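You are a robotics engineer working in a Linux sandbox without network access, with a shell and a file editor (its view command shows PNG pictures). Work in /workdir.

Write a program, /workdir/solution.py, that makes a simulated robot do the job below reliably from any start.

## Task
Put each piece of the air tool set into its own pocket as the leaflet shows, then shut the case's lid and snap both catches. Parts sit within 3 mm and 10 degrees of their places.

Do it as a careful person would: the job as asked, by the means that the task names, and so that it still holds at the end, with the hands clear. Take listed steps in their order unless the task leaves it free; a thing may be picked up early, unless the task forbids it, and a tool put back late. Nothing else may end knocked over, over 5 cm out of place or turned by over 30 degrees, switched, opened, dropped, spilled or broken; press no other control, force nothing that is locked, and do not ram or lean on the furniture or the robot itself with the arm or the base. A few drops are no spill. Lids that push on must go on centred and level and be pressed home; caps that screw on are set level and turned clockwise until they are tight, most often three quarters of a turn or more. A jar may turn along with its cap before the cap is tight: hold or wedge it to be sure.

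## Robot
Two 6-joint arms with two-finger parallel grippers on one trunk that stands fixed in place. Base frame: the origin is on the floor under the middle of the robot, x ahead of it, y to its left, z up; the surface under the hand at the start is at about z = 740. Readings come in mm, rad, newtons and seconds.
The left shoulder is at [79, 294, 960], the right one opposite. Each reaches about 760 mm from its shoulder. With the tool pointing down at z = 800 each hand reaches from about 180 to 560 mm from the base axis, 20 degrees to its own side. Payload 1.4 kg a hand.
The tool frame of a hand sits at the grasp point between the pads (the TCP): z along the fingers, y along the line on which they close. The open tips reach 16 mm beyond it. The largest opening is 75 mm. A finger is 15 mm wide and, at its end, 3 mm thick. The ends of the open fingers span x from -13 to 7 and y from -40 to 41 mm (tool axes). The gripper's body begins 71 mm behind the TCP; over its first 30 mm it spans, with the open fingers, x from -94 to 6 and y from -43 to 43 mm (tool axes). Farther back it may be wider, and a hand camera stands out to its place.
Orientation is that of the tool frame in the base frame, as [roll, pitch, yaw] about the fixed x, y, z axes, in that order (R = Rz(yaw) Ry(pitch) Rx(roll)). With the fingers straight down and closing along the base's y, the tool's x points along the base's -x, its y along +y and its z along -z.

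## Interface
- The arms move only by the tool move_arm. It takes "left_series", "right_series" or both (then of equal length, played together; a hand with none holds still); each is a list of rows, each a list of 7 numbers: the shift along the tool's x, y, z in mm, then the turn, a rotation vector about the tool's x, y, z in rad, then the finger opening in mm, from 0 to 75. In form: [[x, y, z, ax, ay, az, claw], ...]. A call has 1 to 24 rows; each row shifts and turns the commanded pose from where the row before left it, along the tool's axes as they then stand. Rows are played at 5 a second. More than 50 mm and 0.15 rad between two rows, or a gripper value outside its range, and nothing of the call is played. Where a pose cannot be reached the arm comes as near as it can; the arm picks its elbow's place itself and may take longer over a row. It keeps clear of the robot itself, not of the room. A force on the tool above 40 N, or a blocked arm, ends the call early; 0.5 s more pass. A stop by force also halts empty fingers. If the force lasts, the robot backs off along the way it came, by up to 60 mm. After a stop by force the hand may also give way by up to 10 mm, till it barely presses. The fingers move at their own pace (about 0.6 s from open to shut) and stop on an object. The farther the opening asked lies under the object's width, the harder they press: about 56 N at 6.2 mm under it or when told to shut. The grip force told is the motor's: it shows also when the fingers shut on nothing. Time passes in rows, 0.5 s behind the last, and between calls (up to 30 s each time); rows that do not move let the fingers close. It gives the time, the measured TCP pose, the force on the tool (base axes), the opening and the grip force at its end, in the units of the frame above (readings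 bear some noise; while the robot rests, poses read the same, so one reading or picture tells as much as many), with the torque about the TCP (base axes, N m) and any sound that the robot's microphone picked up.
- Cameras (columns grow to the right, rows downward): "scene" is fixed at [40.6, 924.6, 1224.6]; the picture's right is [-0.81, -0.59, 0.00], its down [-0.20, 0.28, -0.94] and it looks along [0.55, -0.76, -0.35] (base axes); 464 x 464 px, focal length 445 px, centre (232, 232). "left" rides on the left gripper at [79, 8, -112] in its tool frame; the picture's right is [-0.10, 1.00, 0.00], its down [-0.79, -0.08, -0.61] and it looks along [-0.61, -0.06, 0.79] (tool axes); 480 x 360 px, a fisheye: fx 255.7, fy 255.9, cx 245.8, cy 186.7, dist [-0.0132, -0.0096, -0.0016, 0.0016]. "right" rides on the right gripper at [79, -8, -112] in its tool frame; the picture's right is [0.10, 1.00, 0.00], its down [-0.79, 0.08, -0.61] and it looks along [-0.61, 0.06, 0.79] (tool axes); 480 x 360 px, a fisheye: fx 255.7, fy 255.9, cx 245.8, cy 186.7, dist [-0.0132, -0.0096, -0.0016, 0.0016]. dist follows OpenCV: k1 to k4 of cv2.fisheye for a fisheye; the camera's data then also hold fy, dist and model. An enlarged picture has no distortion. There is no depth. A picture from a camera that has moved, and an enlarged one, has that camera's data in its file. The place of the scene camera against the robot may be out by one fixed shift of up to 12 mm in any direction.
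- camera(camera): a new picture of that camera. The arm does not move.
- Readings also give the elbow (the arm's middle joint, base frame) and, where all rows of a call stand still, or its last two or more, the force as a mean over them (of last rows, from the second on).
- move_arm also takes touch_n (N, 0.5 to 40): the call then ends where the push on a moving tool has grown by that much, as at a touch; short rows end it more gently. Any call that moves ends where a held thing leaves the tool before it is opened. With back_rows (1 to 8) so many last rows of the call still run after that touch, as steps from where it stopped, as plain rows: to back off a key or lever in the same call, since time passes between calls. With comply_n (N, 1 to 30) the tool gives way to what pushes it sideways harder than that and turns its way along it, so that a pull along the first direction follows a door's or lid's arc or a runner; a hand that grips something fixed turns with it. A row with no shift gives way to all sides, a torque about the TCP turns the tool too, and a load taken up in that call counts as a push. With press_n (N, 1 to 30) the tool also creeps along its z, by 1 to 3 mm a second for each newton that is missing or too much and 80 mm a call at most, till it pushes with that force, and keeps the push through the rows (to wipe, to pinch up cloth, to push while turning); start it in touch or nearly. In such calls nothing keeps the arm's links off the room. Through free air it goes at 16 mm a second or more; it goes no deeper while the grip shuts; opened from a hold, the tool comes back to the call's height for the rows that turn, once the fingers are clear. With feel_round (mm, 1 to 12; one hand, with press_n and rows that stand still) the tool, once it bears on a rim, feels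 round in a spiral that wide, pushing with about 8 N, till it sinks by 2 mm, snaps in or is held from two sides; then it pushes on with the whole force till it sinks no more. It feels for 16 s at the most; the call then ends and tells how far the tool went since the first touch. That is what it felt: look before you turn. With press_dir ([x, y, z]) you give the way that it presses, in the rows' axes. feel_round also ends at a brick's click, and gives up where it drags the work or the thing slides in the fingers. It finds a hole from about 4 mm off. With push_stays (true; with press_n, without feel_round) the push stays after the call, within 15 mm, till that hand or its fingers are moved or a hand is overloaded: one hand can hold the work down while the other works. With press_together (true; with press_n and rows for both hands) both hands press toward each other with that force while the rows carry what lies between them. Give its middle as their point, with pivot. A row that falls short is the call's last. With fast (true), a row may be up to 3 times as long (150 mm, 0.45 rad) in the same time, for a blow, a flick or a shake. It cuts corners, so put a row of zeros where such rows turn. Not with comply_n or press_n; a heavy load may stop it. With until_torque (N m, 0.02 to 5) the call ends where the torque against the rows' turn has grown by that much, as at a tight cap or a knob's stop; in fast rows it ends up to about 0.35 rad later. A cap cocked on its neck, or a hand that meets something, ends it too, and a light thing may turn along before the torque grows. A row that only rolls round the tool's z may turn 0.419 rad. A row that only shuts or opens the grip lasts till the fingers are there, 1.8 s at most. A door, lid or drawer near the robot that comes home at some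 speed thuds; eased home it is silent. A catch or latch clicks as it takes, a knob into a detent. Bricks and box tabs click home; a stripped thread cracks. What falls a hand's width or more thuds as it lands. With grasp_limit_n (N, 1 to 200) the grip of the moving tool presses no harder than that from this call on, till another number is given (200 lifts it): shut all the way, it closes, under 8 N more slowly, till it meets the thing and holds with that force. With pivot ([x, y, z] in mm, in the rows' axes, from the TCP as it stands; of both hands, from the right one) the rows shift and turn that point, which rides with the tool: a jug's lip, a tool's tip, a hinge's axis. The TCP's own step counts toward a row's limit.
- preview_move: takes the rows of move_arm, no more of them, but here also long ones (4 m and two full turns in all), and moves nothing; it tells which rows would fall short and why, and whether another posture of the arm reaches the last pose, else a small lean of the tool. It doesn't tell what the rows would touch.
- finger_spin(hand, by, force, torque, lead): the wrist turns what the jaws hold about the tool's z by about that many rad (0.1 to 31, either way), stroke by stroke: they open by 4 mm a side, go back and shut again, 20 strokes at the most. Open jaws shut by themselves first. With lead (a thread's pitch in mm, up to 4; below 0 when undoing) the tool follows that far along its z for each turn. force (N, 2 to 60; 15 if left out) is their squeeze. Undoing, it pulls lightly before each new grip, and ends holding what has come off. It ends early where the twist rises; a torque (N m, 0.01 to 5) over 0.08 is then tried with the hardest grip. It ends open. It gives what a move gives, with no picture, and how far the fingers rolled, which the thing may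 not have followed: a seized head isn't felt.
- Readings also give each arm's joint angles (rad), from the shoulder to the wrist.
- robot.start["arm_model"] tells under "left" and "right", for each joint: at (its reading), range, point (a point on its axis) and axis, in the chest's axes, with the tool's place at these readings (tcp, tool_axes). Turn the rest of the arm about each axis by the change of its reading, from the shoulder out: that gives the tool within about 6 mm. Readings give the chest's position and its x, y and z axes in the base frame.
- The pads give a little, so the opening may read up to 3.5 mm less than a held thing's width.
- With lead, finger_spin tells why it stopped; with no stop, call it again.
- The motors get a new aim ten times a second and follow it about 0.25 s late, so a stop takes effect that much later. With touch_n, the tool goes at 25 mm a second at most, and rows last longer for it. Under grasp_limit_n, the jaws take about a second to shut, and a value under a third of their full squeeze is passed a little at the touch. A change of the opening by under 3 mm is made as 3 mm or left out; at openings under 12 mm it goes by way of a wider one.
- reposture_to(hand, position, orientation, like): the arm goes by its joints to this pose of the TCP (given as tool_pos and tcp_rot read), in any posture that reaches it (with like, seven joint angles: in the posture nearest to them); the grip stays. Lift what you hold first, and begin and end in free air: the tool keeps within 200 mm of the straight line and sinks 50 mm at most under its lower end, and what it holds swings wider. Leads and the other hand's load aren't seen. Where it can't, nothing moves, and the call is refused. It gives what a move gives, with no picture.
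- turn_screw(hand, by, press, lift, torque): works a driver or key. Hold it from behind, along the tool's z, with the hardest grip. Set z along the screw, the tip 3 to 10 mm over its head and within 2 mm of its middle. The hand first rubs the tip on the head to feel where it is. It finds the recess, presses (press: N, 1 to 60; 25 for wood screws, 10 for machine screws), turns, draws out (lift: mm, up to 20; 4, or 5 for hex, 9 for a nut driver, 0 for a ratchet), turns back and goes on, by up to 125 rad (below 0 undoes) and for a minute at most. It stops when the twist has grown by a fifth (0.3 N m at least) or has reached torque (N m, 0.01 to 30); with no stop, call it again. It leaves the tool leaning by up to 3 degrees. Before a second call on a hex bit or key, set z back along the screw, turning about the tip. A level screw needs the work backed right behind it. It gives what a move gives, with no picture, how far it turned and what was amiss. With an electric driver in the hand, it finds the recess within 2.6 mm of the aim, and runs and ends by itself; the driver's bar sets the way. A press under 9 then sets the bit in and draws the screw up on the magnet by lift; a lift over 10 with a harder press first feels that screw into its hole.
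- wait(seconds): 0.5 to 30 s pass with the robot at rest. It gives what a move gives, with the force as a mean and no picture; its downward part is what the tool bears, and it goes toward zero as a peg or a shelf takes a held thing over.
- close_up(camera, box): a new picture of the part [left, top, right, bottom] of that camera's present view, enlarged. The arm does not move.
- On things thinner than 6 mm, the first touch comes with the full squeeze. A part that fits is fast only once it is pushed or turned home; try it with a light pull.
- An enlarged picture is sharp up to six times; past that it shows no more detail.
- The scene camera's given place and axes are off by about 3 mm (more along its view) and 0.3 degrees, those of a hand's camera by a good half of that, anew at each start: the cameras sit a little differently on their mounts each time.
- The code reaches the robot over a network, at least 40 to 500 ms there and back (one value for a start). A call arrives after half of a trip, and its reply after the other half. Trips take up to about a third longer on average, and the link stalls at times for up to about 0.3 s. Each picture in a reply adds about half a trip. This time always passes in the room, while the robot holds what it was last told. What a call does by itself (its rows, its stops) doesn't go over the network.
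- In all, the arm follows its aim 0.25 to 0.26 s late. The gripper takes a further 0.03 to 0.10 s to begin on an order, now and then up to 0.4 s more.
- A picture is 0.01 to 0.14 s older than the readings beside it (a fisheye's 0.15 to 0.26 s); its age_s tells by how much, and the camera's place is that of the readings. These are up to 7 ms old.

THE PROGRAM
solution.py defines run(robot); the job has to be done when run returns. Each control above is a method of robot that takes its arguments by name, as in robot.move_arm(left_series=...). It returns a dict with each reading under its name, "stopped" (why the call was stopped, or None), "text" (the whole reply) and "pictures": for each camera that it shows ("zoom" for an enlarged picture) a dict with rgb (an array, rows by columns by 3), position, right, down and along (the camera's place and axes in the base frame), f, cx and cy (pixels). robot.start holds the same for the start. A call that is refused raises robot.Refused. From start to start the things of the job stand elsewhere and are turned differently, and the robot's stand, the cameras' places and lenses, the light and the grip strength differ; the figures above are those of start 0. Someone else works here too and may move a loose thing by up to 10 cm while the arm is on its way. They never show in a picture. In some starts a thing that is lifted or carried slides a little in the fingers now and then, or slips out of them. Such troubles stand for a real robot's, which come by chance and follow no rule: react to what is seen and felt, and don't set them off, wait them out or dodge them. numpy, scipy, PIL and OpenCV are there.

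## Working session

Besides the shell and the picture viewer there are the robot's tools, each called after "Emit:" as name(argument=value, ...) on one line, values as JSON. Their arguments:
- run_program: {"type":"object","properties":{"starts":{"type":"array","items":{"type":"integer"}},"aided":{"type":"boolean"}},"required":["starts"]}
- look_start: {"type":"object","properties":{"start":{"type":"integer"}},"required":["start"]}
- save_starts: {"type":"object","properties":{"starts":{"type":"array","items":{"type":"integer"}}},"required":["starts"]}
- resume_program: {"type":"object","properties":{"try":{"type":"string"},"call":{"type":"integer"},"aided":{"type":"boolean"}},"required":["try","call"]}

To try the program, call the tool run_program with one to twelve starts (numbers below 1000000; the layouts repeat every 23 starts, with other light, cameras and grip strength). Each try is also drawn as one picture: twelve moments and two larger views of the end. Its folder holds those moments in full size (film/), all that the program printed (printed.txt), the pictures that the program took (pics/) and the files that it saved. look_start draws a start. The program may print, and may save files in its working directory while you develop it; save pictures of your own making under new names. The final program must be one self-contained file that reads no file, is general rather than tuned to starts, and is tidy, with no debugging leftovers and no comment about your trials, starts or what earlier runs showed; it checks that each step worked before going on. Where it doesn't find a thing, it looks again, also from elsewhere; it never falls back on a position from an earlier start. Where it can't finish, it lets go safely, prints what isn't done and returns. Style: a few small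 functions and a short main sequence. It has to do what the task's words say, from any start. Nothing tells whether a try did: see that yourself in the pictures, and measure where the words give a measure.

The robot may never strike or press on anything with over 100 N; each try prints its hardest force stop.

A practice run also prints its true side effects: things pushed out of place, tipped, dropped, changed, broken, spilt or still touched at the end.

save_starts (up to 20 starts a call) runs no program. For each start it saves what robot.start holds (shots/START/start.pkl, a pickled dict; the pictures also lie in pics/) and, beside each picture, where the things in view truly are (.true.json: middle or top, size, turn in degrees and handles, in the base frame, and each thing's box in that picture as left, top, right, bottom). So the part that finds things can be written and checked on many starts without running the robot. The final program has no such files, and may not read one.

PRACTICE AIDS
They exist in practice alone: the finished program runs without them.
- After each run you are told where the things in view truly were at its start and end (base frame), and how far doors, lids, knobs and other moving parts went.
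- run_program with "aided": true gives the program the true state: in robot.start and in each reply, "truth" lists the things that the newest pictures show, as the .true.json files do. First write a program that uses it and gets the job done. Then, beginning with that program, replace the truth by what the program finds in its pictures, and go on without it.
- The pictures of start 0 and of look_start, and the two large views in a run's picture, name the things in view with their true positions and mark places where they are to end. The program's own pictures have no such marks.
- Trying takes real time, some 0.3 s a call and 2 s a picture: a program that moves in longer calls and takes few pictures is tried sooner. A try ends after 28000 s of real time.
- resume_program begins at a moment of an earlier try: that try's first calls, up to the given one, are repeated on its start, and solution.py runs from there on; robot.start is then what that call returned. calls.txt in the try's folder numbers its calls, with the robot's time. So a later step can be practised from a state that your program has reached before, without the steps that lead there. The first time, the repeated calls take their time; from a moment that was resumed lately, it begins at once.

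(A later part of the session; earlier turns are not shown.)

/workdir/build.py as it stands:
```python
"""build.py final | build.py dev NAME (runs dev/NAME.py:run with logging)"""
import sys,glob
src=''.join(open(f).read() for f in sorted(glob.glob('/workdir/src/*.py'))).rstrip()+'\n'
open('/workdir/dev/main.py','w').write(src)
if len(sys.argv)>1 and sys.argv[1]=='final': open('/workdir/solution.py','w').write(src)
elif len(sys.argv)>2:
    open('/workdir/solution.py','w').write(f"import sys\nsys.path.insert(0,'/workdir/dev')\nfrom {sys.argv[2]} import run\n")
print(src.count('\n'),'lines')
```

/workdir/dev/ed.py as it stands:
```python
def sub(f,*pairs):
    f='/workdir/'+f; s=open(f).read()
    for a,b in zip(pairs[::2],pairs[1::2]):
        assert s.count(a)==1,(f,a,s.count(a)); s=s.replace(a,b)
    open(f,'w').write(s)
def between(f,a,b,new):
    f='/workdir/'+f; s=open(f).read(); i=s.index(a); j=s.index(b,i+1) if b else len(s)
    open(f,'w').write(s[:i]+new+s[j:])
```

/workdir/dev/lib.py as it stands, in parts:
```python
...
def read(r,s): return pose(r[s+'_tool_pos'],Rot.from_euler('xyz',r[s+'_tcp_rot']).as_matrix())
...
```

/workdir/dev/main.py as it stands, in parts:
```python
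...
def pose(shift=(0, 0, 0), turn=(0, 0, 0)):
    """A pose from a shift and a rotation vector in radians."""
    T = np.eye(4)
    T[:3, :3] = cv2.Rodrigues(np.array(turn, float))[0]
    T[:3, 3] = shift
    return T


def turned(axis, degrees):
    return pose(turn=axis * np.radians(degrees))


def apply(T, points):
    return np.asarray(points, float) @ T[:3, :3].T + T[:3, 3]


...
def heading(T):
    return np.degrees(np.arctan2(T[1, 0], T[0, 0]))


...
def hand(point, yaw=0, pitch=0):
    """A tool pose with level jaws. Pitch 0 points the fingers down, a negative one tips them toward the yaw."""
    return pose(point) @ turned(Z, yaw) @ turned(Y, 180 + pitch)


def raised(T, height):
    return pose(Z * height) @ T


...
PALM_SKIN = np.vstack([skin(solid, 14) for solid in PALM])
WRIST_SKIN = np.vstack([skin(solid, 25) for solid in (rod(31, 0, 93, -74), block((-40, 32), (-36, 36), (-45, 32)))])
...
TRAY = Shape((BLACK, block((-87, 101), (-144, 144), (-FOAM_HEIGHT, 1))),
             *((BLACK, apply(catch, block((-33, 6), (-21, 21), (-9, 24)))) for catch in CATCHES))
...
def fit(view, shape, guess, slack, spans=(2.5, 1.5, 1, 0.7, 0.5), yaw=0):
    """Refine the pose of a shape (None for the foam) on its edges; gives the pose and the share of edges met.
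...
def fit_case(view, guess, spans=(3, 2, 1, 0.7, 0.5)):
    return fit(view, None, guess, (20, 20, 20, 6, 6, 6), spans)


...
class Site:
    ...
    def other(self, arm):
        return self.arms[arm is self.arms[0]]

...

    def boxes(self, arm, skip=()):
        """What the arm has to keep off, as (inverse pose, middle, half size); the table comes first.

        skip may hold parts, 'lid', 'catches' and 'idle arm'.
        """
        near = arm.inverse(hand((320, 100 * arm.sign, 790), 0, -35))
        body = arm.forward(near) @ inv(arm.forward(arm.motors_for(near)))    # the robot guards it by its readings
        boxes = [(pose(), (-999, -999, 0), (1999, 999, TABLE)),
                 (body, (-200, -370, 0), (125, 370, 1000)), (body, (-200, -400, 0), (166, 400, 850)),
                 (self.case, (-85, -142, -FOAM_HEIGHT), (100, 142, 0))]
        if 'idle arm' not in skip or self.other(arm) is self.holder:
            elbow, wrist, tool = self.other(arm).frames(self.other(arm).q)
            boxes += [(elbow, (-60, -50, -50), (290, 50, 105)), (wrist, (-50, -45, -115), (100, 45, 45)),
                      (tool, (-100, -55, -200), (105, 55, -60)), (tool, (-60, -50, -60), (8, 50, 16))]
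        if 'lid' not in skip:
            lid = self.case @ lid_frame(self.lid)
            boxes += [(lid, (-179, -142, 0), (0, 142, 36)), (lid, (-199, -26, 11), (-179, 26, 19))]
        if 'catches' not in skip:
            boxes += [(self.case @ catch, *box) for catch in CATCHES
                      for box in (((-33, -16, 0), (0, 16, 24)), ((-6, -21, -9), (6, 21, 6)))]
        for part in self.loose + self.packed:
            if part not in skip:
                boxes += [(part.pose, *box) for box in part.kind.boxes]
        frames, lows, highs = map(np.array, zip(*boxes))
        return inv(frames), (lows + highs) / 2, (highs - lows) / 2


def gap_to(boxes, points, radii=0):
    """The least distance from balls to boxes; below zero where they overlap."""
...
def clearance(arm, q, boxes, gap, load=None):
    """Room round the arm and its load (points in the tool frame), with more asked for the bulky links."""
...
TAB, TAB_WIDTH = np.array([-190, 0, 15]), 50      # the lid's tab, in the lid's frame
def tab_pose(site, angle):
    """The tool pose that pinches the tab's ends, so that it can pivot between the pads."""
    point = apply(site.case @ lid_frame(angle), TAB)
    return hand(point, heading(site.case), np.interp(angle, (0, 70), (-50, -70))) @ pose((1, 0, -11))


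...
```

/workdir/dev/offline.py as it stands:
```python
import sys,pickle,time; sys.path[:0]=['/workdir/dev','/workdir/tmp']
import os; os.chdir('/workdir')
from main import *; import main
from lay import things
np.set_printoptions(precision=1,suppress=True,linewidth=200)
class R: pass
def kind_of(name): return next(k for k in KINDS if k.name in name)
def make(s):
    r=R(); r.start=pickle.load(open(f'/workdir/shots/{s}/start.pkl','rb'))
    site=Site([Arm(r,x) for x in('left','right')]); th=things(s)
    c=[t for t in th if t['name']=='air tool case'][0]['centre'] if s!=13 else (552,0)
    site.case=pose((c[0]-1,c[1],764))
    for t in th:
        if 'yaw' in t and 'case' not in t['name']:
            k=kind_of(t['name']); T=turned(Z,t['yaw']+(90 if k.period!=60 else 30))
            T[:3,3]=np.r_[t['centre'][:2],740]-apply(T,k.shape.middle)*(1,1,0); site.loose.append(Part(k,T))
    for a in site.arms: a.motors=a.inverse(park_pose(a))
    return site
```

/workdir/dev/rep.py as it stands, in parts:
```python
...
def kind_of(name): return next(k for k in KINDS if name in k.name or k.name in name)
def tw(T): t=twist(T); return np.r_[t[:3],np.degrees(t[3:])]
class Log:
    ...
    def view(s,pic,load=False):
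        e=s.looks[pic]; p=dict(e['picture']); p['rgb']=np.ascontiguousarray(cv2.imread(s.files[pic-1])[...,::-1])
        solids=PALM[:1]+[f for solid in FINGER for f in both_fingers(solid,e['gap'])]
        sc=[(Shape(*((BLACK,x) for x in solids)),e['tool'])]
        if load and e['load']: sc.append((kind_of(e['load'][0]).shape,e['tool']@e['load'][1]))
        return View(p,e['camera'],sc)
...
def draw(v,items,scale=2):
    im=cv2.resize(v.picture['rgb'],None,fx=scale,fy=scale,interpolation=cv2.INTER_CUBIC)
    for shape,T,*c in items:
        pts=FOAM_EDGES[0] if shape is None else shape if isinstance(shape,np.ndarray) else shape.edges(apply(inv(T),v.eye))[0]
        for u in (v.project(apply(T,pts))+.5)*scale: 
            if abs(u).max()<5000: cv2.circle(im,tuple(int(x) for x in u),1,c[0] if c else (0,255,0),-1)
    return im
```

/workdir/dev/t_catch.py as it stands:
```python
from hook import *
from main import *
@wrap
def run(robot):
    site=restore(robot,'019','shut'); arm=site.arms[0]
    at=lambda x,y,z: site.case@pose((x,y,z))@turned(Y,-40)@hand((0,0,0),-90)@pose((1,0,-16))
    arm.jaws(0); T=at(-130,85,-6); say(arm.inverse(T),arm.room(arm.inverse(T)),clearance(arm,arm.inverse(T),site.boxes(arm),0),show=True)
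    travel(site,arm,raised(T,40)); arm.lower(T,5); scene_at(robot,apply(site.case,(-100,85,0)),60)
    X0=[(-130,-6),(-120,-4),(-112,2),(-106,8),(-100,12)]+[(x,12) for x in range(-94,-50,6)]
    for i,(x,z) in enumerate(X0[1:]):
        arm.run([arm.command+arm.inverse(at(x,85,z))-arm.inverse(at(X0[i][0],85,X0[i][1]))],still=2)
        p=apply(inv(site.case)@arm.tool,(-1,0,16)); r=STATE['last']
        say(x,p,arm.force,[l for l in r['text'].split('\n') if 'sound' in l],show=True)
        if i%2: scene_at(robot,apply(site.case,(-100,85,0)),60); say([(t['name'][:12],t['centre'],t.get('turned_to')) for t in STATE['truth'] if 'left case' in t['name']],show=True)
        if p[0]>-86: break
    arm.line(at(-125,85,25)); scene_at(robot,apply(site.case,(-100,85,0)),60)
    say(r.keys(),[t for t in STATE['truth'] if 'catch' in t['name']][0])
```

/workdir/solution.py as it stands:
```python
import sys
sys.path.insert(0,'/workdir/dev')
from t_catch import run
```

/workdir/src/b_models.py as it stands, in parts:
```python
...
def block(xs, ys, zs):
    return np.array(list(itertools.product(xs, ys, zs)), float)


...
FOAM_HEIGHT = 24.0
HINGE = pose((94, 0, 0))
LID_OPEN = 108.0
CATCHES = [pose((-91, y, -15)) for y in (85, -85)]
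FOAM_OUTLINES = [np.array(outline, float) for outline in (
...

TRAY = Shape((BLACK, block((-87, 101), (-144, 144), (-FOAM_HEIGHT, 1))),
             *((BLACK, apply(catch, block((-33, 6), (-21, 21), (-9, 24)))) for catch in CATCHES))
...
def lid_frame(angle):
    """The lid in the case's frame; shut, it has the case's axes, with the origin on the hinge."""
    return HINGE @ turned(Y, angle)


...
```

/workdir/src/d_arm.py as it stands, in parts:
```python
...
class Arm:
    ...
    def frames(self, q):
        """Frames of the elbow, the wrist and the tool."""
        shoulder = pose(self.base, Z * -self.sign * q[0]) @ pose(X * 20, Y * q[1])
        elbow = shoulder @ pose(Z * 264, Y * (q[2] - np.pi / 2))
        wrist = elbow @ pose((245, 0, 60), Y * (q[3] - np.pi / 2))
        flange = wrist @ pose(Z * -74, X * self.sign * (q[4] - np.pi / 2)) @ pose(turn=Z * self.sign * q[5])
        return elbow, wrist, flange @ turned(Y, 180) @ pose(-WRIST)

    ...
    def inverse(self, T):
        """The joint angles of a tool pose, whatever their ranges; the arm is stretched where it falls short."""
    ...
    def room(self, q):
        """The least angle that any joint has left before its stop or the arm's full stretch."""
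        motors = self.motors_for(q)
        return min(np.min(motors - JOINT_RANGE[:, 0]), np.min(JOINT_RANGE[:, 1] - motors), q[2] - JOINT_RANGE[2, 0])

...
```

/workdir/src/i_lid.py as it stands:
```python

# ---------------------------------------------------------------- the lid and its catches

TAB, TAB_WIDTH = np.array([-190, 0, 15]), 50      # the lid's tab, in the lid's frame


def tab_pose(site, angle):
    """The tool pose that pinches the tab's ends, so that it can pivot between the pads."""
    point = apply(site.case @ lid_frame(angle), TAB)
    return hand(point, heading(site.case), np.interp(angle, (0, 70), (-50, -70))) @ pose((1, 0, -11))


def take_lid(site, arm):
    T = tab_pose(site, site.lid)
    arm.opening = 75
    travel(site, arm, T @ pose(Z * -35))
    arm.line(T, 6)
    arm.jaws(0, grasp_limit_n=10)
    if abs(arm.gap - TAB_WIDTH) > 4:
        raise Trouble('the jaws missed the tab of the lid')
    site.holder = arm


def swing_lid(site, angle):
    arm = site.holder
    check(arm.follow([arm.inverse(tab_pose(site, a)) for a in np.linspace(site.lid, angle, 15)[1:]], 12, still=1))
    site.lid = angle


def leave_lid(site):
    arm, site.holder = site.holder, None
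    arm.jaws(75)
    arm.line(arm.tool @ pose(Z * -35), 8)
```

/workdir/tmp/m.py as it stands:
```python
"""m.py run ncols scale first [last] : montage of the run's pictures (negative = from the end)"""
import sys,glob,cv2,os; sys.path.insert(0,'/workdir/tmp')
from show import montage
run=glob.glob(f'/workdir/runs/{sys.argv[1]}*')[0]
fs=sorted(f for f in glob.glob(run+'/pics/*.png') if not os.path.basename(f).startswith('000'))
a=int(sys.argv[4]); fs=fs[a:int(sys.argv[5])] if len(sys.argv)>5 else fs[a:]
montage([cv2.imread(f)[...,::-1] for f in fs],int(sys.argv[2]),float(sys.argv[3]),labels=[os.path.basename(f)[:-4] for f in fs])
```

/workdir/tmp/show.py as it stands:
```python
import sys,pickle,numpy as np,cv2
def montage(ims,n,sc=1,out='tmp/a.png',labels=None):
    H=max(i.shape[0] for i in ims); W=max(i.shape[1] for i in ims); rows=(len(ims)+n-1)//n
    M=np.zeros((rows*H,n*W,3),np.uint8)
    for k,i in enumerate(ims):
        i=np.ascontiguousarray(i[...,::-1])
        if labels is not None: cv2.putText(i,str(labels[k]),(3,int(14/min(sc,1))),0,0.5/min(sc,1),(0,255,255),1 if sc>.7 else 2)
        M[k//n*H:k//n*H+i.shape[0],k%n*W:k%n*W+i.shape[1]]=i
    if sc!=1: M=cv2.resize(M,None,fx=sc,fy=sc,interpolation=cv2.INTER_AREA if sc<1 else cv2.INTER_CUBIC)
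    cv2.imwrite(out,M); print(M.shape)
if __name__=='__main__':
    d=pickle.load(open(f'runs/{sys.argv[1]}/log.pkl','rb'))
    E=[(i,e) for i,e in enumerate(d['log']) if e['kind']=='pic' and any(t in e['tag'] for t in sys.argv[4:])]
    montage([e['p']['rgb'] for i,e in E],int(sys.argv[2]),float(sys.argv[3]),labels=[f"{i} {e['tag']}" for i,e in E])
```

Emit:
resume_program(try="019_start0", call=354, aided=true)

```text
start 0: the program ran to its end; ended at 666 s after 26 calls; force stops 0; side effects: none; picture: runs/022_start0/film.png
truly, at the start (base frame, mm): blow gun middle [572.0, 222.0, 751.0], turned -126.0 degrees; dial gauge middle [402.0, -404.0, 752.0], turned -106.0 degrees; thread tape roll middle [334.0, -261.0, 749.0], turned 45.0 degrees; tire chuck middle [381.0, 187.0, 749.0], turned -83.0 degrees; quick coupler middle [438.0, -474.0, 762.0], turned -139.0 degrees; hex reducer middle [502.0, -338.0, 755.0], turned -112.0 degrees; quick coupler middle [422.0, -235.0, 762.0], turned 79.0 degrees; hex reducer middle [388.0, -562.0, 755.0], turned -29.0 degrees; steel nipple middle [533.0, -224.0, 760.0], turned 174.0 degrees; steel nipple middle [477.0, -286.0, 760.0], turned 15.0 degrees; steel nipple middle [352.0, -470.0, 760.0], turned -169.0 degrees; tee connector middle [309.0, 181.0, 748.0], turned -68.0 degrees; elbow connector middle [483.0, 343.0, 748.0], turned 121.0 degrees; straight connector middle [313.0, 79.0, 748.0], turned 123.0 degrees; left case catch middle [346.0, 35.0, 757.0], turned to 60.0 degrees (shut 0.0, open 60.0); air tool case middle [452.0, -50.0, 752.0], turned -90.0 degrees
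truly, at the end (base frame, mm): blow gun middle [488.0, 11.0, 766.0], turned -91.0 degrees; dial gauge middle [492.0, -90.0, 766.0], turned -91.0 degrees; thread tape roll middle [502.0, -153.0, 767.0], turned 148.0 degrees; tire chuck middle [381.0, 187.0, 749.0], turned -83.0 degrees; quick coupler middle [443.0, -163.0, 770.0], turned -121.0 degrees; hex reducer middle [445.0, -123.0, 772.0], turned -92.0 degrees; quick coupler middle [397.0, -162.0, 770.0], turned 79.0 degrees; hex reducer middle [397.0, -123.0, 772.0], turned 29.0 degrees; steel nipple middle [432.0, -84.0, 774.0], turned -150.0 degrees; steel nipple middle [414.0, -54.0, 774.0], turned 90.0 degrees; steel nipple middle [394.0, -84.0, 774.0], turned -92.0 degrees; tee connector middle [477.0, -11.0, 767.0], turned -92.0 degrees; elbow connector middle [435.0, -15.0, 767.0], turned -91.0 degrees; straight connector middle [430.0, 47.0, 768.0], turned 89.0 degrees; left case catch middle [353.0, 36.0, 760.0], turned to 48.1 degrees (shut 0.0, open 60.0); clear case lid middle [455.0, -52.0, 792.0], turned to -0.0 degrees (shut 0.0, open 108.0)
truly, parts that move: left case catch turns from 0 (shut) to 60 (open) degrees: 60 at the start, 24.6 to 60 on the way, 48.1 at the end; clear case lid turns from 0 (shut) to 108 (open) degrees: -0 at the start, -0 to -0 on the way, -0 at the end; right case catch turns from 0 (shut) to 60 (open) degrees: 60 at the start, 60 to 60 on the way, 60 at the end
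[ 1.1  0.6  2.2  0.   2.2 -0.5] 0.77 -0.18
-120 [-117.    83.1    3.5] [-2.6  3.4  8.3] []
-112 [-116.4   83.8    3.6] [-5.5  0.1  8.3] []
[('left case ca', [346.0, 35.0, 757.0], None)]
-106 [-115.8   84.4    3.9] [-7.   1.   6.8] []
-100 [-115.3   85.4    4.5] [-8.5  1.2  6.2] []
[('left case ca', [346.0, 35.0, 757.0], None)]
-94 [-114.4   85.7    4.7] [-11.9   1.4   8.5] []
-88 [-113.9   86.1    5. ] [-13.9   2.2  11. ] []
[('left case ca', [346.0, 35.0, 757.0], None)]
-82 [-109.5   86.1    6. ] [-13.    1.7  11.4] []
-76 [-89.4  84.9   8.7] [-6.8  2.7  9.2] []
[('left case ca', [357.0, 35.0, 763.0], None)]
-70 [-88.3  85.3   9. ] [-10.6   4.4  11.1] []
-64 [-87.9  85.7   9. ] [-13.2   4.2  11.6] []
[('left case ca', [357.0, 35.0, 763.0], None)]
-58 [-87.2  86.2   8.9] [-15.7   3.7  15.2] []
-52 [-84.5  86.2   9.2] [-16.1   4.3  14.9] []
[('left case ca', [358.0, 36.0, 763.0], None)]
real 23.88 cpu 2.35 calls 380 pics 9
```

```bash
cd /workdir; python3 tmp/m.py 022 4 0.8 -8; tail -2 runs/022*/notes.txt | cut -c1-900
```

```text
(742, 1485, 3)
[380] dict_keys(['stopped', 'text', 'time', 'left_tool_pos', 'left_tcp_rot', 'left_force', 'left_mean force', 'left_torque', 'left_finger_gap', 'left_grip_force', 'left_joint angles', 'left_elbow', 'right_tool_pos', 'right_tcp_rot', 'right_force', 'right_mean force', 'right_torque', 'right_finger_gap', 'right_grip_force', 'right_joint angles', 'right_elbow', "left joints allow a turn about the tool's z of", 'chest position', 'chest axes', 'truth', 'pictures']) {'name': 'left case catch', 'centre': [353.0, 36.0, 760.0], 'handles': [[344.0, 36.0, 768.0]], 'moves': 'turns', 'axis': [-0.02, -1.0, 0.0], 'pivot': [365.0, 35.0, 749.0], 'now': 48.1, 'shut_open': [0.0, 60.0]}
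[380] real 23.88 cpu 2.35 calls 380 pics 9
```

View /workdir/tmp/a.png

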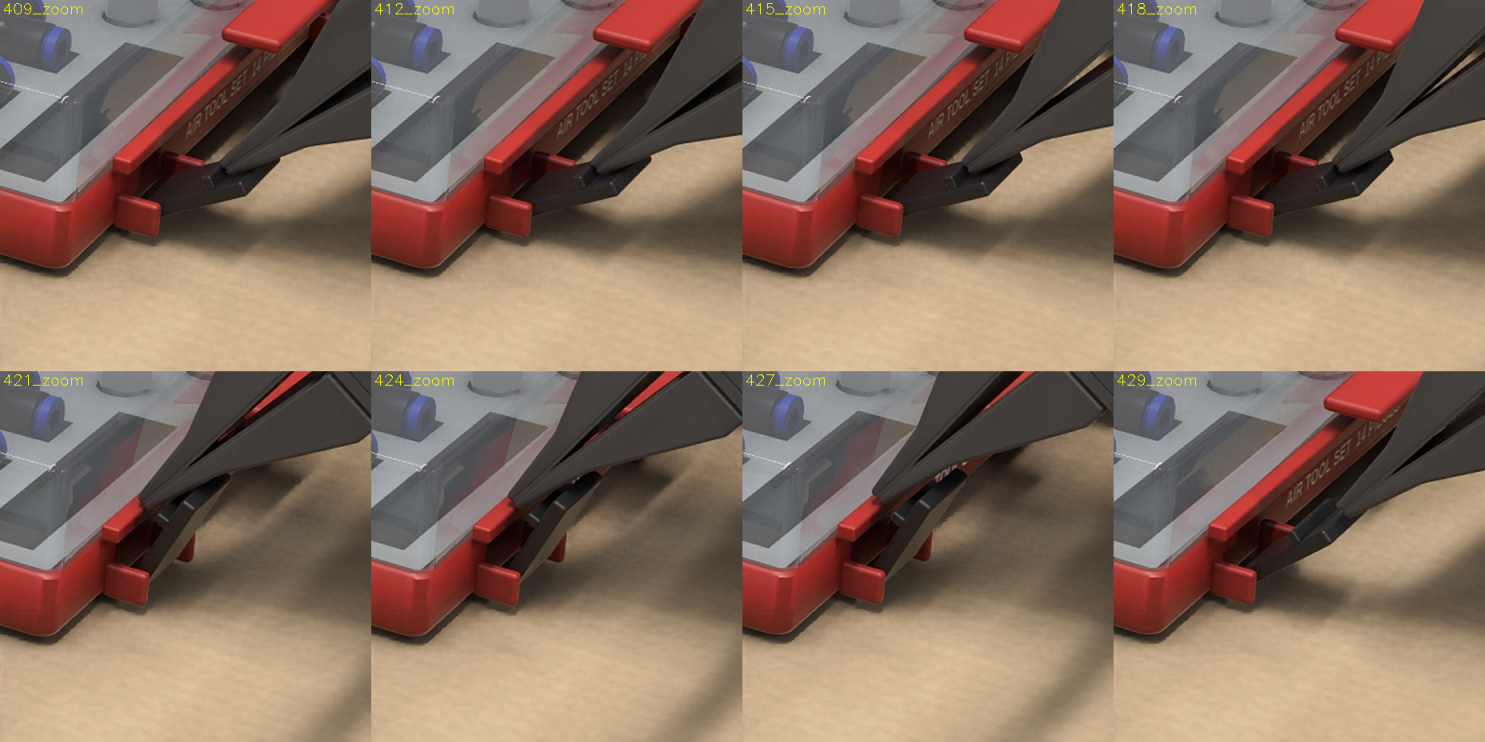

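```bash
cd /workdir; ./py - <<'E'
from rep import *
for r in('019','022'):
  L=Log(r); seen={}
  for e in L.log:
    for t in (e.get('truth') or e.get('r',{}).get('truth') or []):
        if 'case' in t['name']: seen[(t['name'],round(t.get('now',0)))]=t
  for k,t in seen.items(): print({k:v for k,v in t.items() if k not in('moves','shut_open','box')})
  print(pickle.load(open(glob.glob('runs/019*/ck_shut.pkl')[0],'rb'))[0].case[:3,3])
E
```

```text
{'name': 'clear case lid', 'centre': [600.0, -51.0, 844.0], 'handles': [[618.0, -51.0, 939.0]], 'axis': [0.0, 1.0, 0.0], 'pivot': [545.0, -50.0, 764.0], 'now': 108.0}
{'name': 'air tool case', 'centre': [452.0, -50.0, 752.0], 'size': [284.0, 193.0, 24.0], 'yaw': -90.0, 'tilt': 0, 'foot_top_z': [740.0, 764.0]}
{'name': 'clear case lid', 'centre': [474.0, -50.0, 829.0], 'handles': [[381.0, -50.0, 859.0]], 'axis': [0.0, 1.0, 0.0], 'pivot': [545.0, -50.0, 764.0], 'now': 25.5}
{'name': 'clear case lid', 'centre': [461.0, -50.0, 812.0], 'handles': [[365.0, -50.0, 822.0]], 'axis': [0.0, 1.0, 0.0], 'pivot': [545.0, -50.0, 764.0], 'now': 13.3}
{'name': 'right case catch', 'centre': [346.0, -135.0, 757.0], 'handles': [[335.0, -135.0, 763.0]], 'axis': [0.0, -1.0, 0.0], 'pivot': [359.0, -135.0, 749.0], 'now': 60.0}
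{'name': 'clear case lid', 'centre': [582.0, -50.0, 854.0], 'handles': [[578.0, -50.0, 951.0]], 'axis': [0.0, 1.0, 0.0], 'pivot': [545.0, -50.0, 764.0], 'now': 95.3}
{'name': 'clear case lid', 'centre': [598.0, -50.0, 845.0], 'handles': [[611.0, -50.0, 942.0]], 'axis': [0.0, 1.0, 0.0], 'pivot': [545.0, -50.0, 764.0], 'now': 105.9}
{'name': 'clear case lid', 'centre': [472.0, -50.0, 827.0], 'handles': [[378.0, -50.0, 854.0]], 'axis': [0.0, 1.0, 0.0], 'pivot': [545.0, -50.0, 764.0], 'now': 23.9}
{'name': 'left case catch', 'centre': [346.0, 35.0, 757.0], 'handles': [[335.0, 35.0, 763.0]], 'axis': [0.0, -1.0, 0.0], 'pivot': [360.0, 35.0, 749.0], 'now': 60.0}
{'name': 'clear case lid', 'centre': [452.0, -50.0, 792.0], 'handles': [[356.0, -50.0, 779.0]], 'axis': [0.0, 1.0, 0.0], 'pivot': [545.0, -50.0, 764.0], 'now': -0.0}
[449.3 -42.5 764. ]
{'name': 'clear case lid', 'centre': [455.0, -52.0, 792.0], 'handles': [[359.0, -49.0, 779.0]], 'axis': [0.02, 1.0, 0.0], 'pivot': [548.0, -54.0, 764.0], 'now': -0.0}
{'name': 'right case catch', 'centre': [346.0, -135.0, 757.0], 'handles': [[335.0, -135.0, 763.0]], 'axis': [0.0, -1.0, 0.0], 'pivot': [359.0, -135.0, 749.0], 'now': 60.0}
{'name': 'left case catch', 'centre': [346.0, 35.0, 757.0], 'handles': [[335.0, 35.0, 763.0]], 'axis': [0.0, -1.0, 0.0], 'pivot': [360.0, 35.0, 749.0], 'now': 60.0}
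{'name': 'left case catch', 'centre': [350.0, 35.0, 757.0], 'handles': [[339.0, 35.0, 764.0]], 'axis': [-0.01, -1.0, 0.0], 'pivot': [363.0, 35.0, 749.0], 'now': 57.8}
{'name': 'left case catch', 'centre': [358.0, 36.0, 763.0], 'handles': [[353.0, 36.0, 774.0]], 'axis': [-0.02, -1.0, 0.0], 'pivot': [365.0, 35.0, 749.0], 'now': 24.6}
{'name': 'left case catch', 'centre': [353.0, 36.0, 760.0], 'handles': [[344.0, 36.0, 768.0]], 'axis': [-0.02, -1.0, 0.0], 'pivot': [365.0, 35.0, 749.0], 'now': 48.1}
[449.3 -42.5 764. ]
```

```bash
cd /workdir; ./py - <<'E'
from ed import *
sub('src/b_models.py',"HINGE = pose((94, 0, 0))","HINGE = pose((90.3, 0, 0))","pose((-91, y, -15))","pose((-95.3, y, -15))","block((-87, 101), (-144, 144)","block((-88, 98), (-144, 144)")
sub('src/e_plan.py',"(-85, -142, -FOAM_HEIGHT), (100, 142, 0)","(-87, -142, -FOAM_HEIGHT), (96, 142, 0)","(lid, (-179, -142, 0), (0, 142, 36)), (lid, (-199, -26, 11), (-179, 26, 19))","(lid, (-177, -142, 0), (0, 142, 36)), (lid, (-199, -26, 11), (-177, 26, 19))")
sub('src/i_lid.py',"[-190, 0, 15]","[-189, 0, 15]")
s=open('dev/t_catch.py').read()
s=s.replace("at(-130,85,-6)","at(-142,85,-8)").replace("X0=[(-130,-6),(-120,-4),(-112,2),(-106,8),(-100,12)]+[(x,12) for x in range(-94,-50,6)]","X0=[(-142,-8),(-128,-8),(-118,-4),(-112,2),(-106,7),(-100,10)]+[(x,10) for x in range(-94,-40,6)]").replace("t['centre'],t.get('turned_to')","t['pivot'],t['now']").replace("p[0]>-86","p[0]>-90").replace("at(-125,85,25)","at(-135,85,20)")
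open('dev/t_catch.py','w').write(s)
E
python3 build.py dev t_catch
```

```text
1277 lines
```

Emit:
resume_program(try="019_start0", call=354, aided=true)

```text
start 0: the program ran to its end; ended at 664 s after 24 calls; force stops 0; side effects: none; picture: runs/023_start0/film.png
truly, at the start (base frame, mm): blow gun middle [572.0, 222.0, 751.0], turned -126.0 degrees; dial gauge middle [402.0, -404.0, 752.0], turned -106.0 degrees; thread tape roll middle [334.0, -261.0, 749.0], turned 45.0 degrees; tire chuck middle [381.0, 187.0, 749.0], turned -83.0 degrees; quick coupler middle [438.0, -474.0, 762.0], turned -139.0 degrees; hex reducer middle [502.0, -338.0, 755.0], turned -112.0 degrees; quick coupler middle [422.0, -235.0, 762.0], turned 79.0 degrees; hex reducer middle [388.0, -562.0, 755.0], turned -29.0 degrees; steel nipple middle [533.0, -224.0, 760.0], turned 174.0 degrees; steel nipple middle [477.0, -286.0, 760.0], turned 15.0 degrees; steel nipple middle [352.0, -470.0, 760.0], turned -169.0 degrees; tee connector middle [309.0, 181.0, 748.0], turned -68.0 degrees; elbow connector middle [483.0, 343.0, 748.0], turned 121.0 degrees; straight connector middle [313.0, 79.0, 748.0], turned 123.0 degrees; left case catch middle [346.0, 35.0, 757.0], turned to 60.0 degrees (shut 0.0, open 60.0); air tool case middle [452.0, -50.0, 752.0], turned -90.0 degrees
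truly, at the end (base frame, mm): blow gun middle [493.0, 11.0, 766.0], turned -92.0 degrees; dial gauge middle [494.0, -90.0, 766.0], turned -92.0 degrees; thread tape roll middle [503.0, -154.0, 767.0], turned 147.0 degrees; tire chuck middle [381.0, 187.0, 749.0], turned -83.0 degrees; quick coupler middle [444.0, -162.0, 770.0], turned -122.0 degrees; hex reducer middle [447.0, -122.0, 772.0], turned -94.0 degrees; quick coupler middle [398.0, -161.0, 770.0], turned 78.0 degrees; hex reducer middle [399.0, -121.0, 772.0], turned 27.0 degrees; steel nipple middle [434.0, -83.0, 774.0], turned -151.0 degrees; steel nipple middle [417.0, -52.0, 774.0], turned 89.0 degrees; steel nipple middle [397.0, -82.0, 774.0], turned -93.0 degrees; tee connector middle [481.0, -11.0, 767.0], turned -93.0 degrees; elbow connector middle [438.0, -14.0, 767.0], turned -92.0 degrees; straight connector middle [435.0, 48.0, 768.0], turned 88.0 degrees; left case catch middle [370.0, 38.0, 764.0], turned to -0.0 degrees (shut 0.0, open 60.0); clear case lid middle [459.0, -51.0, 792.0], turned to -0.0 degrees (shut 0.0, open 108.0)
truly, parts that move: left case catch turns from 0 (shut) to 60 (open) degrees: 60 at the start, -0 to 60 on the way, -0 at the end; clear case lid turns from 0 (shut) to 108 (open) degrees: -0 at the start, -0 to -0 on the way, -0 at the end; right case catch turns from 0 (shut) to 60 (open) degrees: 60 at the start, 60 to 60 on the way, 60 at the end
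[ 1.2  0.6  2.2  0.   2.2 -0.5] 0.75 -9.64
-128 [-132.2   86.    -9.3] [-1.2  2.   1.6] []
-118 [-123.4   87.9   -7.3] [-1.4  0.7  1.6] []
[('left case ca', [360.0, 35.0, 749.0], 59.0)]
-112 [-119.    89.    -6.3] [-1.4  0.9 -1.4] []
-106 [-114.    89.9   -2.8] [-1.3  0.6 -2.8] []
[('left case ca', [360.0, 35.0, 749.0], 40.0)]
-100 [-108.    90.    -0.9] [-1.9  0.3 -2.8] []
-94 [-102.    86.1    2.9] [-1.7  2.   0.3] []
[('left case ca', [360.0, 35.0, 749.0], 0.1)]
-88 [-101.    87.1    1.4] [-3.1  1.3 -0.4] []
-82 [-100.6   87.8    1.1] [-7.1  2.8  2.8] []
[('left case ca', [360.0, 35.0, 749.0], -0.0)]
-76 [-98.   88.4   0.9] [-7.4  3.2  3.3] []
-70 [-91.8  90.4  -0.1] [-7.4  2.8  2.3] []
[('left case ca', [368.0, 37.0, 749.0], -0.0)]
-64 [-89.9  90.8  -1.1] [-8.6  2.7  3. ] []
real 17.06 cpu 2.12 calls 378 pics 8
```

```bash
cd /workdir; python3 tmp/m.py 023 4 0.8 -7; grep -i reply runs/023*/notes.txt | cut -c1-300; ./py - <<'E'
from rep import *
for e in Log('023').log:
    if e['kind']=='move' and any('sound' in k or 'click' in str(v) for k,v in e['r'].items()): print(e['n'],{k:v for k,v in e['r'].items() if ('sound' in k or 'click' in str(v)) and k!='text'})
E
```

```text
(742, 1485, 3)
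[368]    reply: None ['heard: click']
368 {'heard': 'click'}
```

View /workdir/tmp/a.png

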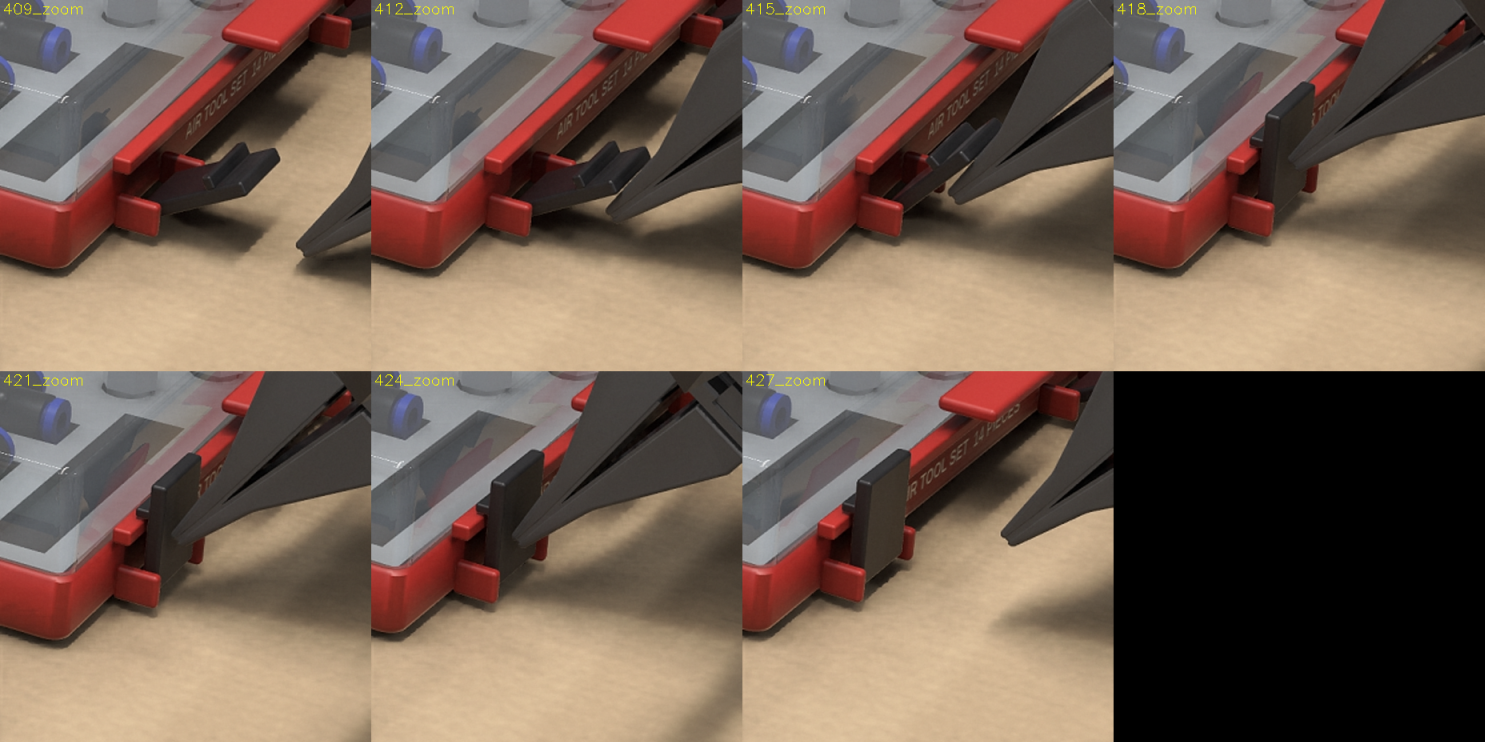

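```bash
cd /workdir; cat > tmp/c8.py <<'E'
from offline import *
site=make(0); site.loose=[]
print(sorted({tuple(make(s).case[:2,3].round(-1)) for s in range(23)}))
for cx in (455,505,555):
  for cy in (-50,0,50):
    site.case=pose((cx,cy,764)); arm=site.arms[0]; site.lid=0; out=[]
    for yaw,lean in ((-90,40),(-90,32),(-65,40),(-110,40)):
        at=lambda x,y,z: site.case@pose((x,y,z))@turned(Y,-lean)@hand((0,0,0),yaw)@pose((1,0,-16))
        q=arm.inverse(at(-140,85,-6)); q2=arm.inverse(at(-140,85,25)); b=site.boxes(arm,['idle arm']); out.append('%.2f/%.0f/%.0f'%(arm.room(q),clearance(arm,q,b,0),clearance(arm,q2,b,0)))
    for a in (108,70,40,15,0):
        site.lid=a; q=arm.inverse(tab_pose(site,a)); out.append('|%d %.2f/%.0f'%(a,arm.room(q),clearance(arm,q,site.boxes(arm,['idle arm','lid']),75)))
    print(cx,cy,*out)
site.case=pose((455,-50,764)); site.lid=0; lean,yaw=40,-90; q=arm.inverse(at(-140,85,-6)); e,w,t=arm.frames(q); b=site.boxes(arm,['idle arm'])
for n,P in (('palm',apply(t,PALM_SKIN)),('wrist',apply(w,WRIST_SKIN))): print(n,[round(gap_to(tuple(c[i:i+1] for c in b),P)) for i in range(4)],P[P[:,0].argmin()])
E
./py tmp/c8.py
```

```text
[(np.float64(400.0), np.float64(-50.0)), (np.float64(400.0), np.float64(0.0)), (np.float64(400.0), np.float64(50.0)), (np.float64(450.0), np.float64(-50.0)), (np.float64(450.0), np.float64(0.0)), (np.float64(450.0), np.float64(50.0)), (np.float64(450.0), np.float64(100.0)), (np.float64(500.0), np.float64(-100.0)), (np.float64(500.0), np.float64(-50.0)), (np.float64(500.0), np.float64(0.0)), (np.float64(500.0), np.float64(50.0)), (np.float64(500.0), np.float64(100.0)), (np.float64(550.0), np.float64(0.0))]
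455 -50 0.78/5/7 0.84/10/20 0.78/8/13 0.75/-4/-2 |108 0.73/99 |70 0.61/99 |40 0.58/81 |15 0.63/31 |0 0.68/14
455 0 0.56/-0/2 0.63/10/20 0.57/8/13 0.53/-9/-7 |108 0.83/99 |70 0.67/99 |40 0.63/79 |15 0.67/31 |0 0.72/14
455 50 0.36/-7/-4 0.43/10/20 0.37/3/7 0.33/-16/-13 |108 0.91/99 |70 0.75/99 |40 0.69/71 |15 0.60/31 |0 0.59/14
505 -50 0.85/10/20 0.95/10/20 0.86/8/20 0.83/9/20 |108 0.32/99 |70 0.68/99 |40 0.65/99 |15 0.69/56 |0 0.74/14
505 0 0.65/10/20 0.74/10/20 0.67/8/20 0.62/9/20 |108 0.66/99 |70 0.75/99 |40 0.71/99 |15 0.74/56 |0 0.78/14
505 50 0.47/10/20 0.56/10/20 0.49/8/20 0.43/9/20 |108 0.88/99 |70 0.83/99 |40 0.78/99 |15 0.72/56 |0 0.71/14
555 -50 0.89/10/20 1.01/10/20 0.91/8/20 0.86/9/20 |108 -0.19/99 |70 0.74/99 |40 0.71/99 |15 0.75/56 |0 0.79/14
555 0 0.78/10/20 0.89/10/20 0.81/8/20 0.74/9/20 |108 0.07/99 |70 0.81/99 |40 0.78/99 |15 0.80/56 |0 0.84/14
555 50 0.61/10/20 0.72/10/20 0.64/8/20 0.57/9/20 |108 0.48/99 |70 0.89/99 |40 0.85/99 |15 0.86/56 |0 0.87/14
palm [57, 31, 30, 99] [154.7 -36.  905.5]
wrist [99, 11, 34, 99] [135.5  43.2 985. ]
```

```bash
cd /workdir; ./py - <<'E'
from ed import *
sub('src/e_plan.py',"""                 (body, (-200, -370, 0), (125, 370, 1000)), (body, (-200, -400, 0), (166, 400, 850)),
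""","""                 (body, (-200, -400, 0), (166, 400, 850)), (body, (-200, -400, 0), (30, 400, 1100)),
                 (body, (-200, 225, 0), (125, 375, 1020)), (body, (-200, -375, 0), (125, -225, 1020)),
""","""        if 'idle arm' not in skip or self.other(arm) is self.holder:
            elbow, wrist, tool = self.other(arm).frames(self.other(arm).q)
""","""        other = self.other(arm)
        if 'idle arm' not in skip or other is self.holder:
            elbow, wrist, tool = other.frames(other.inverse(self.tab_pose(self.lid)) if other is self.holder else other.q)
""","""    def boxes(self""",'''    def tab_pose(self, angle):
        """The tool pose that pinches the ends of the lid's tab, so that it can pivot between the pads."""
        shut = np.interp(self.case[0, 3], (410, 490), (-20, -50))       # steeper where the robot's body is near
        pitch = np.interp(angle, (0, 15, 70, LID_OPEN), (shut, shut - 8, -70, -78))
        return hand(apply(self.case @ lid_frame(angle), TAB), heading(self.case), pitch) @ pose((1, 0, -11))

    def boxes(self''')
sub('src/b_models.py',"CATCHES = [","TAB, TAB_WIDTH = np.array([-192, 0, 15]), 50      # where the lid's tab is pinched, in the lid's frame\nCATCHES = [")
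sub('tmp/c8.py',"(455,505,555)","(395,405,455,505,560)","(-50,0,50)","(-50,0,50,100)","((-90,40),(-90,32),(-65,40),(-110,40))","((-90,35),(-90,28),(-70,35))","tab_pose(site,a)","site.tab_pose(a)","(108,70,40,15,0)","(108,40,15,7,0)","['idle arm','lid']),75)","['idle arm']),66)")
E
python3 build.py; ./py tmp/c8.py | sed -n 2,21p
```

```text
1286 lines
395 -50 0.75/-8/-0 0.79/-0/7 0.75/-22/2 |108 0.64/4 |40 0.73/7 |15 0.83/4 |7 0.85/-0 |0 0.87/-4
395 0 0.53/-8/-1 0.57/-0/7 0.53/-22/2 |108 0.71/4 |40 0.76/7 |15 0.94/4 |7 0.97/-0 |0 0.99/-4
395 50 0.31/-8/-1 0.36/-0/7 0.32/-22/1 |108 0.79/4 |40 0.79/7 |15 0.81/4 |7 0.81/-0 |0 0.82/-4
395 100 0.11/-9/-2 0.17/-0/7 0.12/-22/0 |108 0.72/4 |40 0.62/7 |15 0.64/4 |7 0.64/-0 |0 0.65/-4
405 -50 0.76/1/3 0.80/10/17 0.76/-16/4 |108 0.65/4 |40 0.74/7 |15 0.83/4 |7 0.85/-0 |0 0.87/-4
405 0 0.53/1/3 0.58/10/16 0.54/-16/3 |108 0.73/4 |40 0.77/7 |15 0.95/4 |7 0.97/-0 |0 0.99/-4
405 50 0.32/1/3 0.38/10/16 0.33/-17/3 |108 0.81/4 |40 0.81/7 |15 0.84/4 |7 0.84/-0 |0 0.85/-4
405 100 0.13/1/2 0.19/10/16 0.14/-17/3 |108 0.73/4 |40 0.64/7 |15 0.67/4 |7 0.67/-0 |0 0.68/-4
455 -50 0.82/10/20 0.88/10/20 0.83/8/20 |108 0.72/4 |40 0.65/6 |15 0.78/5 |7 0.84/5 |0 0.90/2
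455 0 0.60/10/20 0.67/10/20 0.62/8/20 |108 0.79/4 |40 0.70/6 |15 0.81/5 |7 0.87/5 |0 0.93/2
455 50 0.40/10/20 0.48/10/20 0.42/8/20 |108 0.87/4 |40 0.76/6 |15 0.72/5 |7 0.73/5 |0 0.75/2
455 100 0.23/10/20 0.31/10/20 0.25/8/20 |108 0.81/4 |40 0.61/6 |15 0.55/5 |7 0.56/5 |0 0.58/2
505 -50 0.92/10/20 1.00/10/20 0.94/8/20 |108 0.57/4 |40 0.63/6 |15 0.64/6 |7 0.69/5 |0 0.74/5
505 0 0.71/10/20 0.79/10/20 0.73/8/20 |108 0.84/4 |40 0.68/6 |15 0.69/6 |7 0.73/5 |0 0.78/5
505 50 0.52/10/20 0.61/10/20 0.55/8/20 |108 0.93/4 |40 0.76/6 |15 0.67/6 |7 0.69/5 |0 0.71/5
505 100 0.36/10/20 0.46/10/20 0.40/8/20 |108 0.91/4 |40 0.64/6 |15 0.50/6 |7 0.52/5 |0 0.55/5
560 -50 0.97/10/20 1.07/10/20 0.98/8/20 |108 -0.19/2 |40 0.70/6 |15 0.71/6 |7 0.75/5 |0 0.80/5
560 0 0.86/10/20 0.96/10/20 0.89/8/20 |108 0.38/4 |40 0.76/6 |15 0.76/6 |7 0.80/5 |0 0.85/5
560 50 0.69/10/20 0.80/10/20 0.73/8/20 |108 0.65/4 |40 0.84/6 |15 0.83/6 |7 0.86/5 |0 0.89/5
560 100 0.55/10/20 0.66/10/20 0.59/8/20 |108 0.83/4 |40 0.83/6 |15 0.68/6 |7 0.70/5 |0 0.73/5
```

```bash
cd /workdir; cat > tmp/c9.py <<'E'
from rep import *
import re
L=Log('018'); site,n=pickle.load(open(L.dir+'/ck_end.pkl','rb'))
pics=[int(m) for m in re.findall(r'SEAT pic (\d+)',open(L.dir+'/notes.txt').read())]
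P=[]
for p in site.packed:
    k=kind_of(p.kind.name); P.append((k,pose((0,0,-k.depth-p.seat[2,3]))@p.seat))
ims=[]
for i,pic in enumerate(pics):
    v=L.view(pic); base=list(v.screens); v.screens=base+[(k.shape,site.case@s) for k,s in P[:i+1]]
    C,m=fit_case(v,site.case,(5,3,2,1,.7,.5)); k,s=P[i]
    v.screens=base+[(kk.shape,C@ss) for kk,ss in P[:i]]+[(TRAY,C)]
    out=[]
    for dz in (0,-5):
        T,met=fit(v,k.shape,raised(C@s,dz),(1,1,.005,.01,.01,1 if k.period else .01),(2,1.2,.8,.5)); d=tw(inv(C@s)@T); out+=[d[0],d[1],d[5],met*10]
        if not dz: ims.append(draw(v,[(k.shape,T)],1))
    print(k.name[:8],np.array(out[:4]),np.array(out[4:]))
montage(ims,5,.65)
E
./py tmp/c9.py
```

```text
straight [-0.4 -0.1 -0.5  8.3] [-0.8 -0.3  2.2  6.4]
elbow co [1.4 0.3 0.2 9.1] [ 0.9 -0.2  1.8  5.6]
tee conn [ 0.2 -0.4 -0.4  8.9] [-0.5 -0.8 -1.2  4.7]
blow gun [-1.   0.6  0.6  7.5] [-0.3 -0.7  0.2  4. ]
steel ni [-0.1  0.7  0.5  6.9] [ 0.6 -0.4  0.4  3.3]
steel ni [-0.4  0.6  0.   8.1] [ 0.2 -0.  -0.2  6.5]
steel ni [-0.5  0.7  0.5  8.8] [0.5 0.4 0.1 6.6]
tape rol [ 1.1 -0.2  0.  10. ] [-0.8  0.1  0.   2.9]
dial gau [-1.1  0.9 -0.1  7.9] [ 1.3  1.  -0.7  6.1]
hex redu [ 0.6 -0.5 -0.2  9.9] [ 0.1  0.1 -0.1  5.2]
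hex redu [-1.  -0.  -0.2  9.9] [0.  0.7 0.7 5.7]
quick co [-0.4  0.9  0.   7.4] [2.2 0.2 0.  5.6]
quick co [-0.   0.1  0.   8. ] [ 0.3 -0.1  0.   4.4]
(936, 1560, 3)
```

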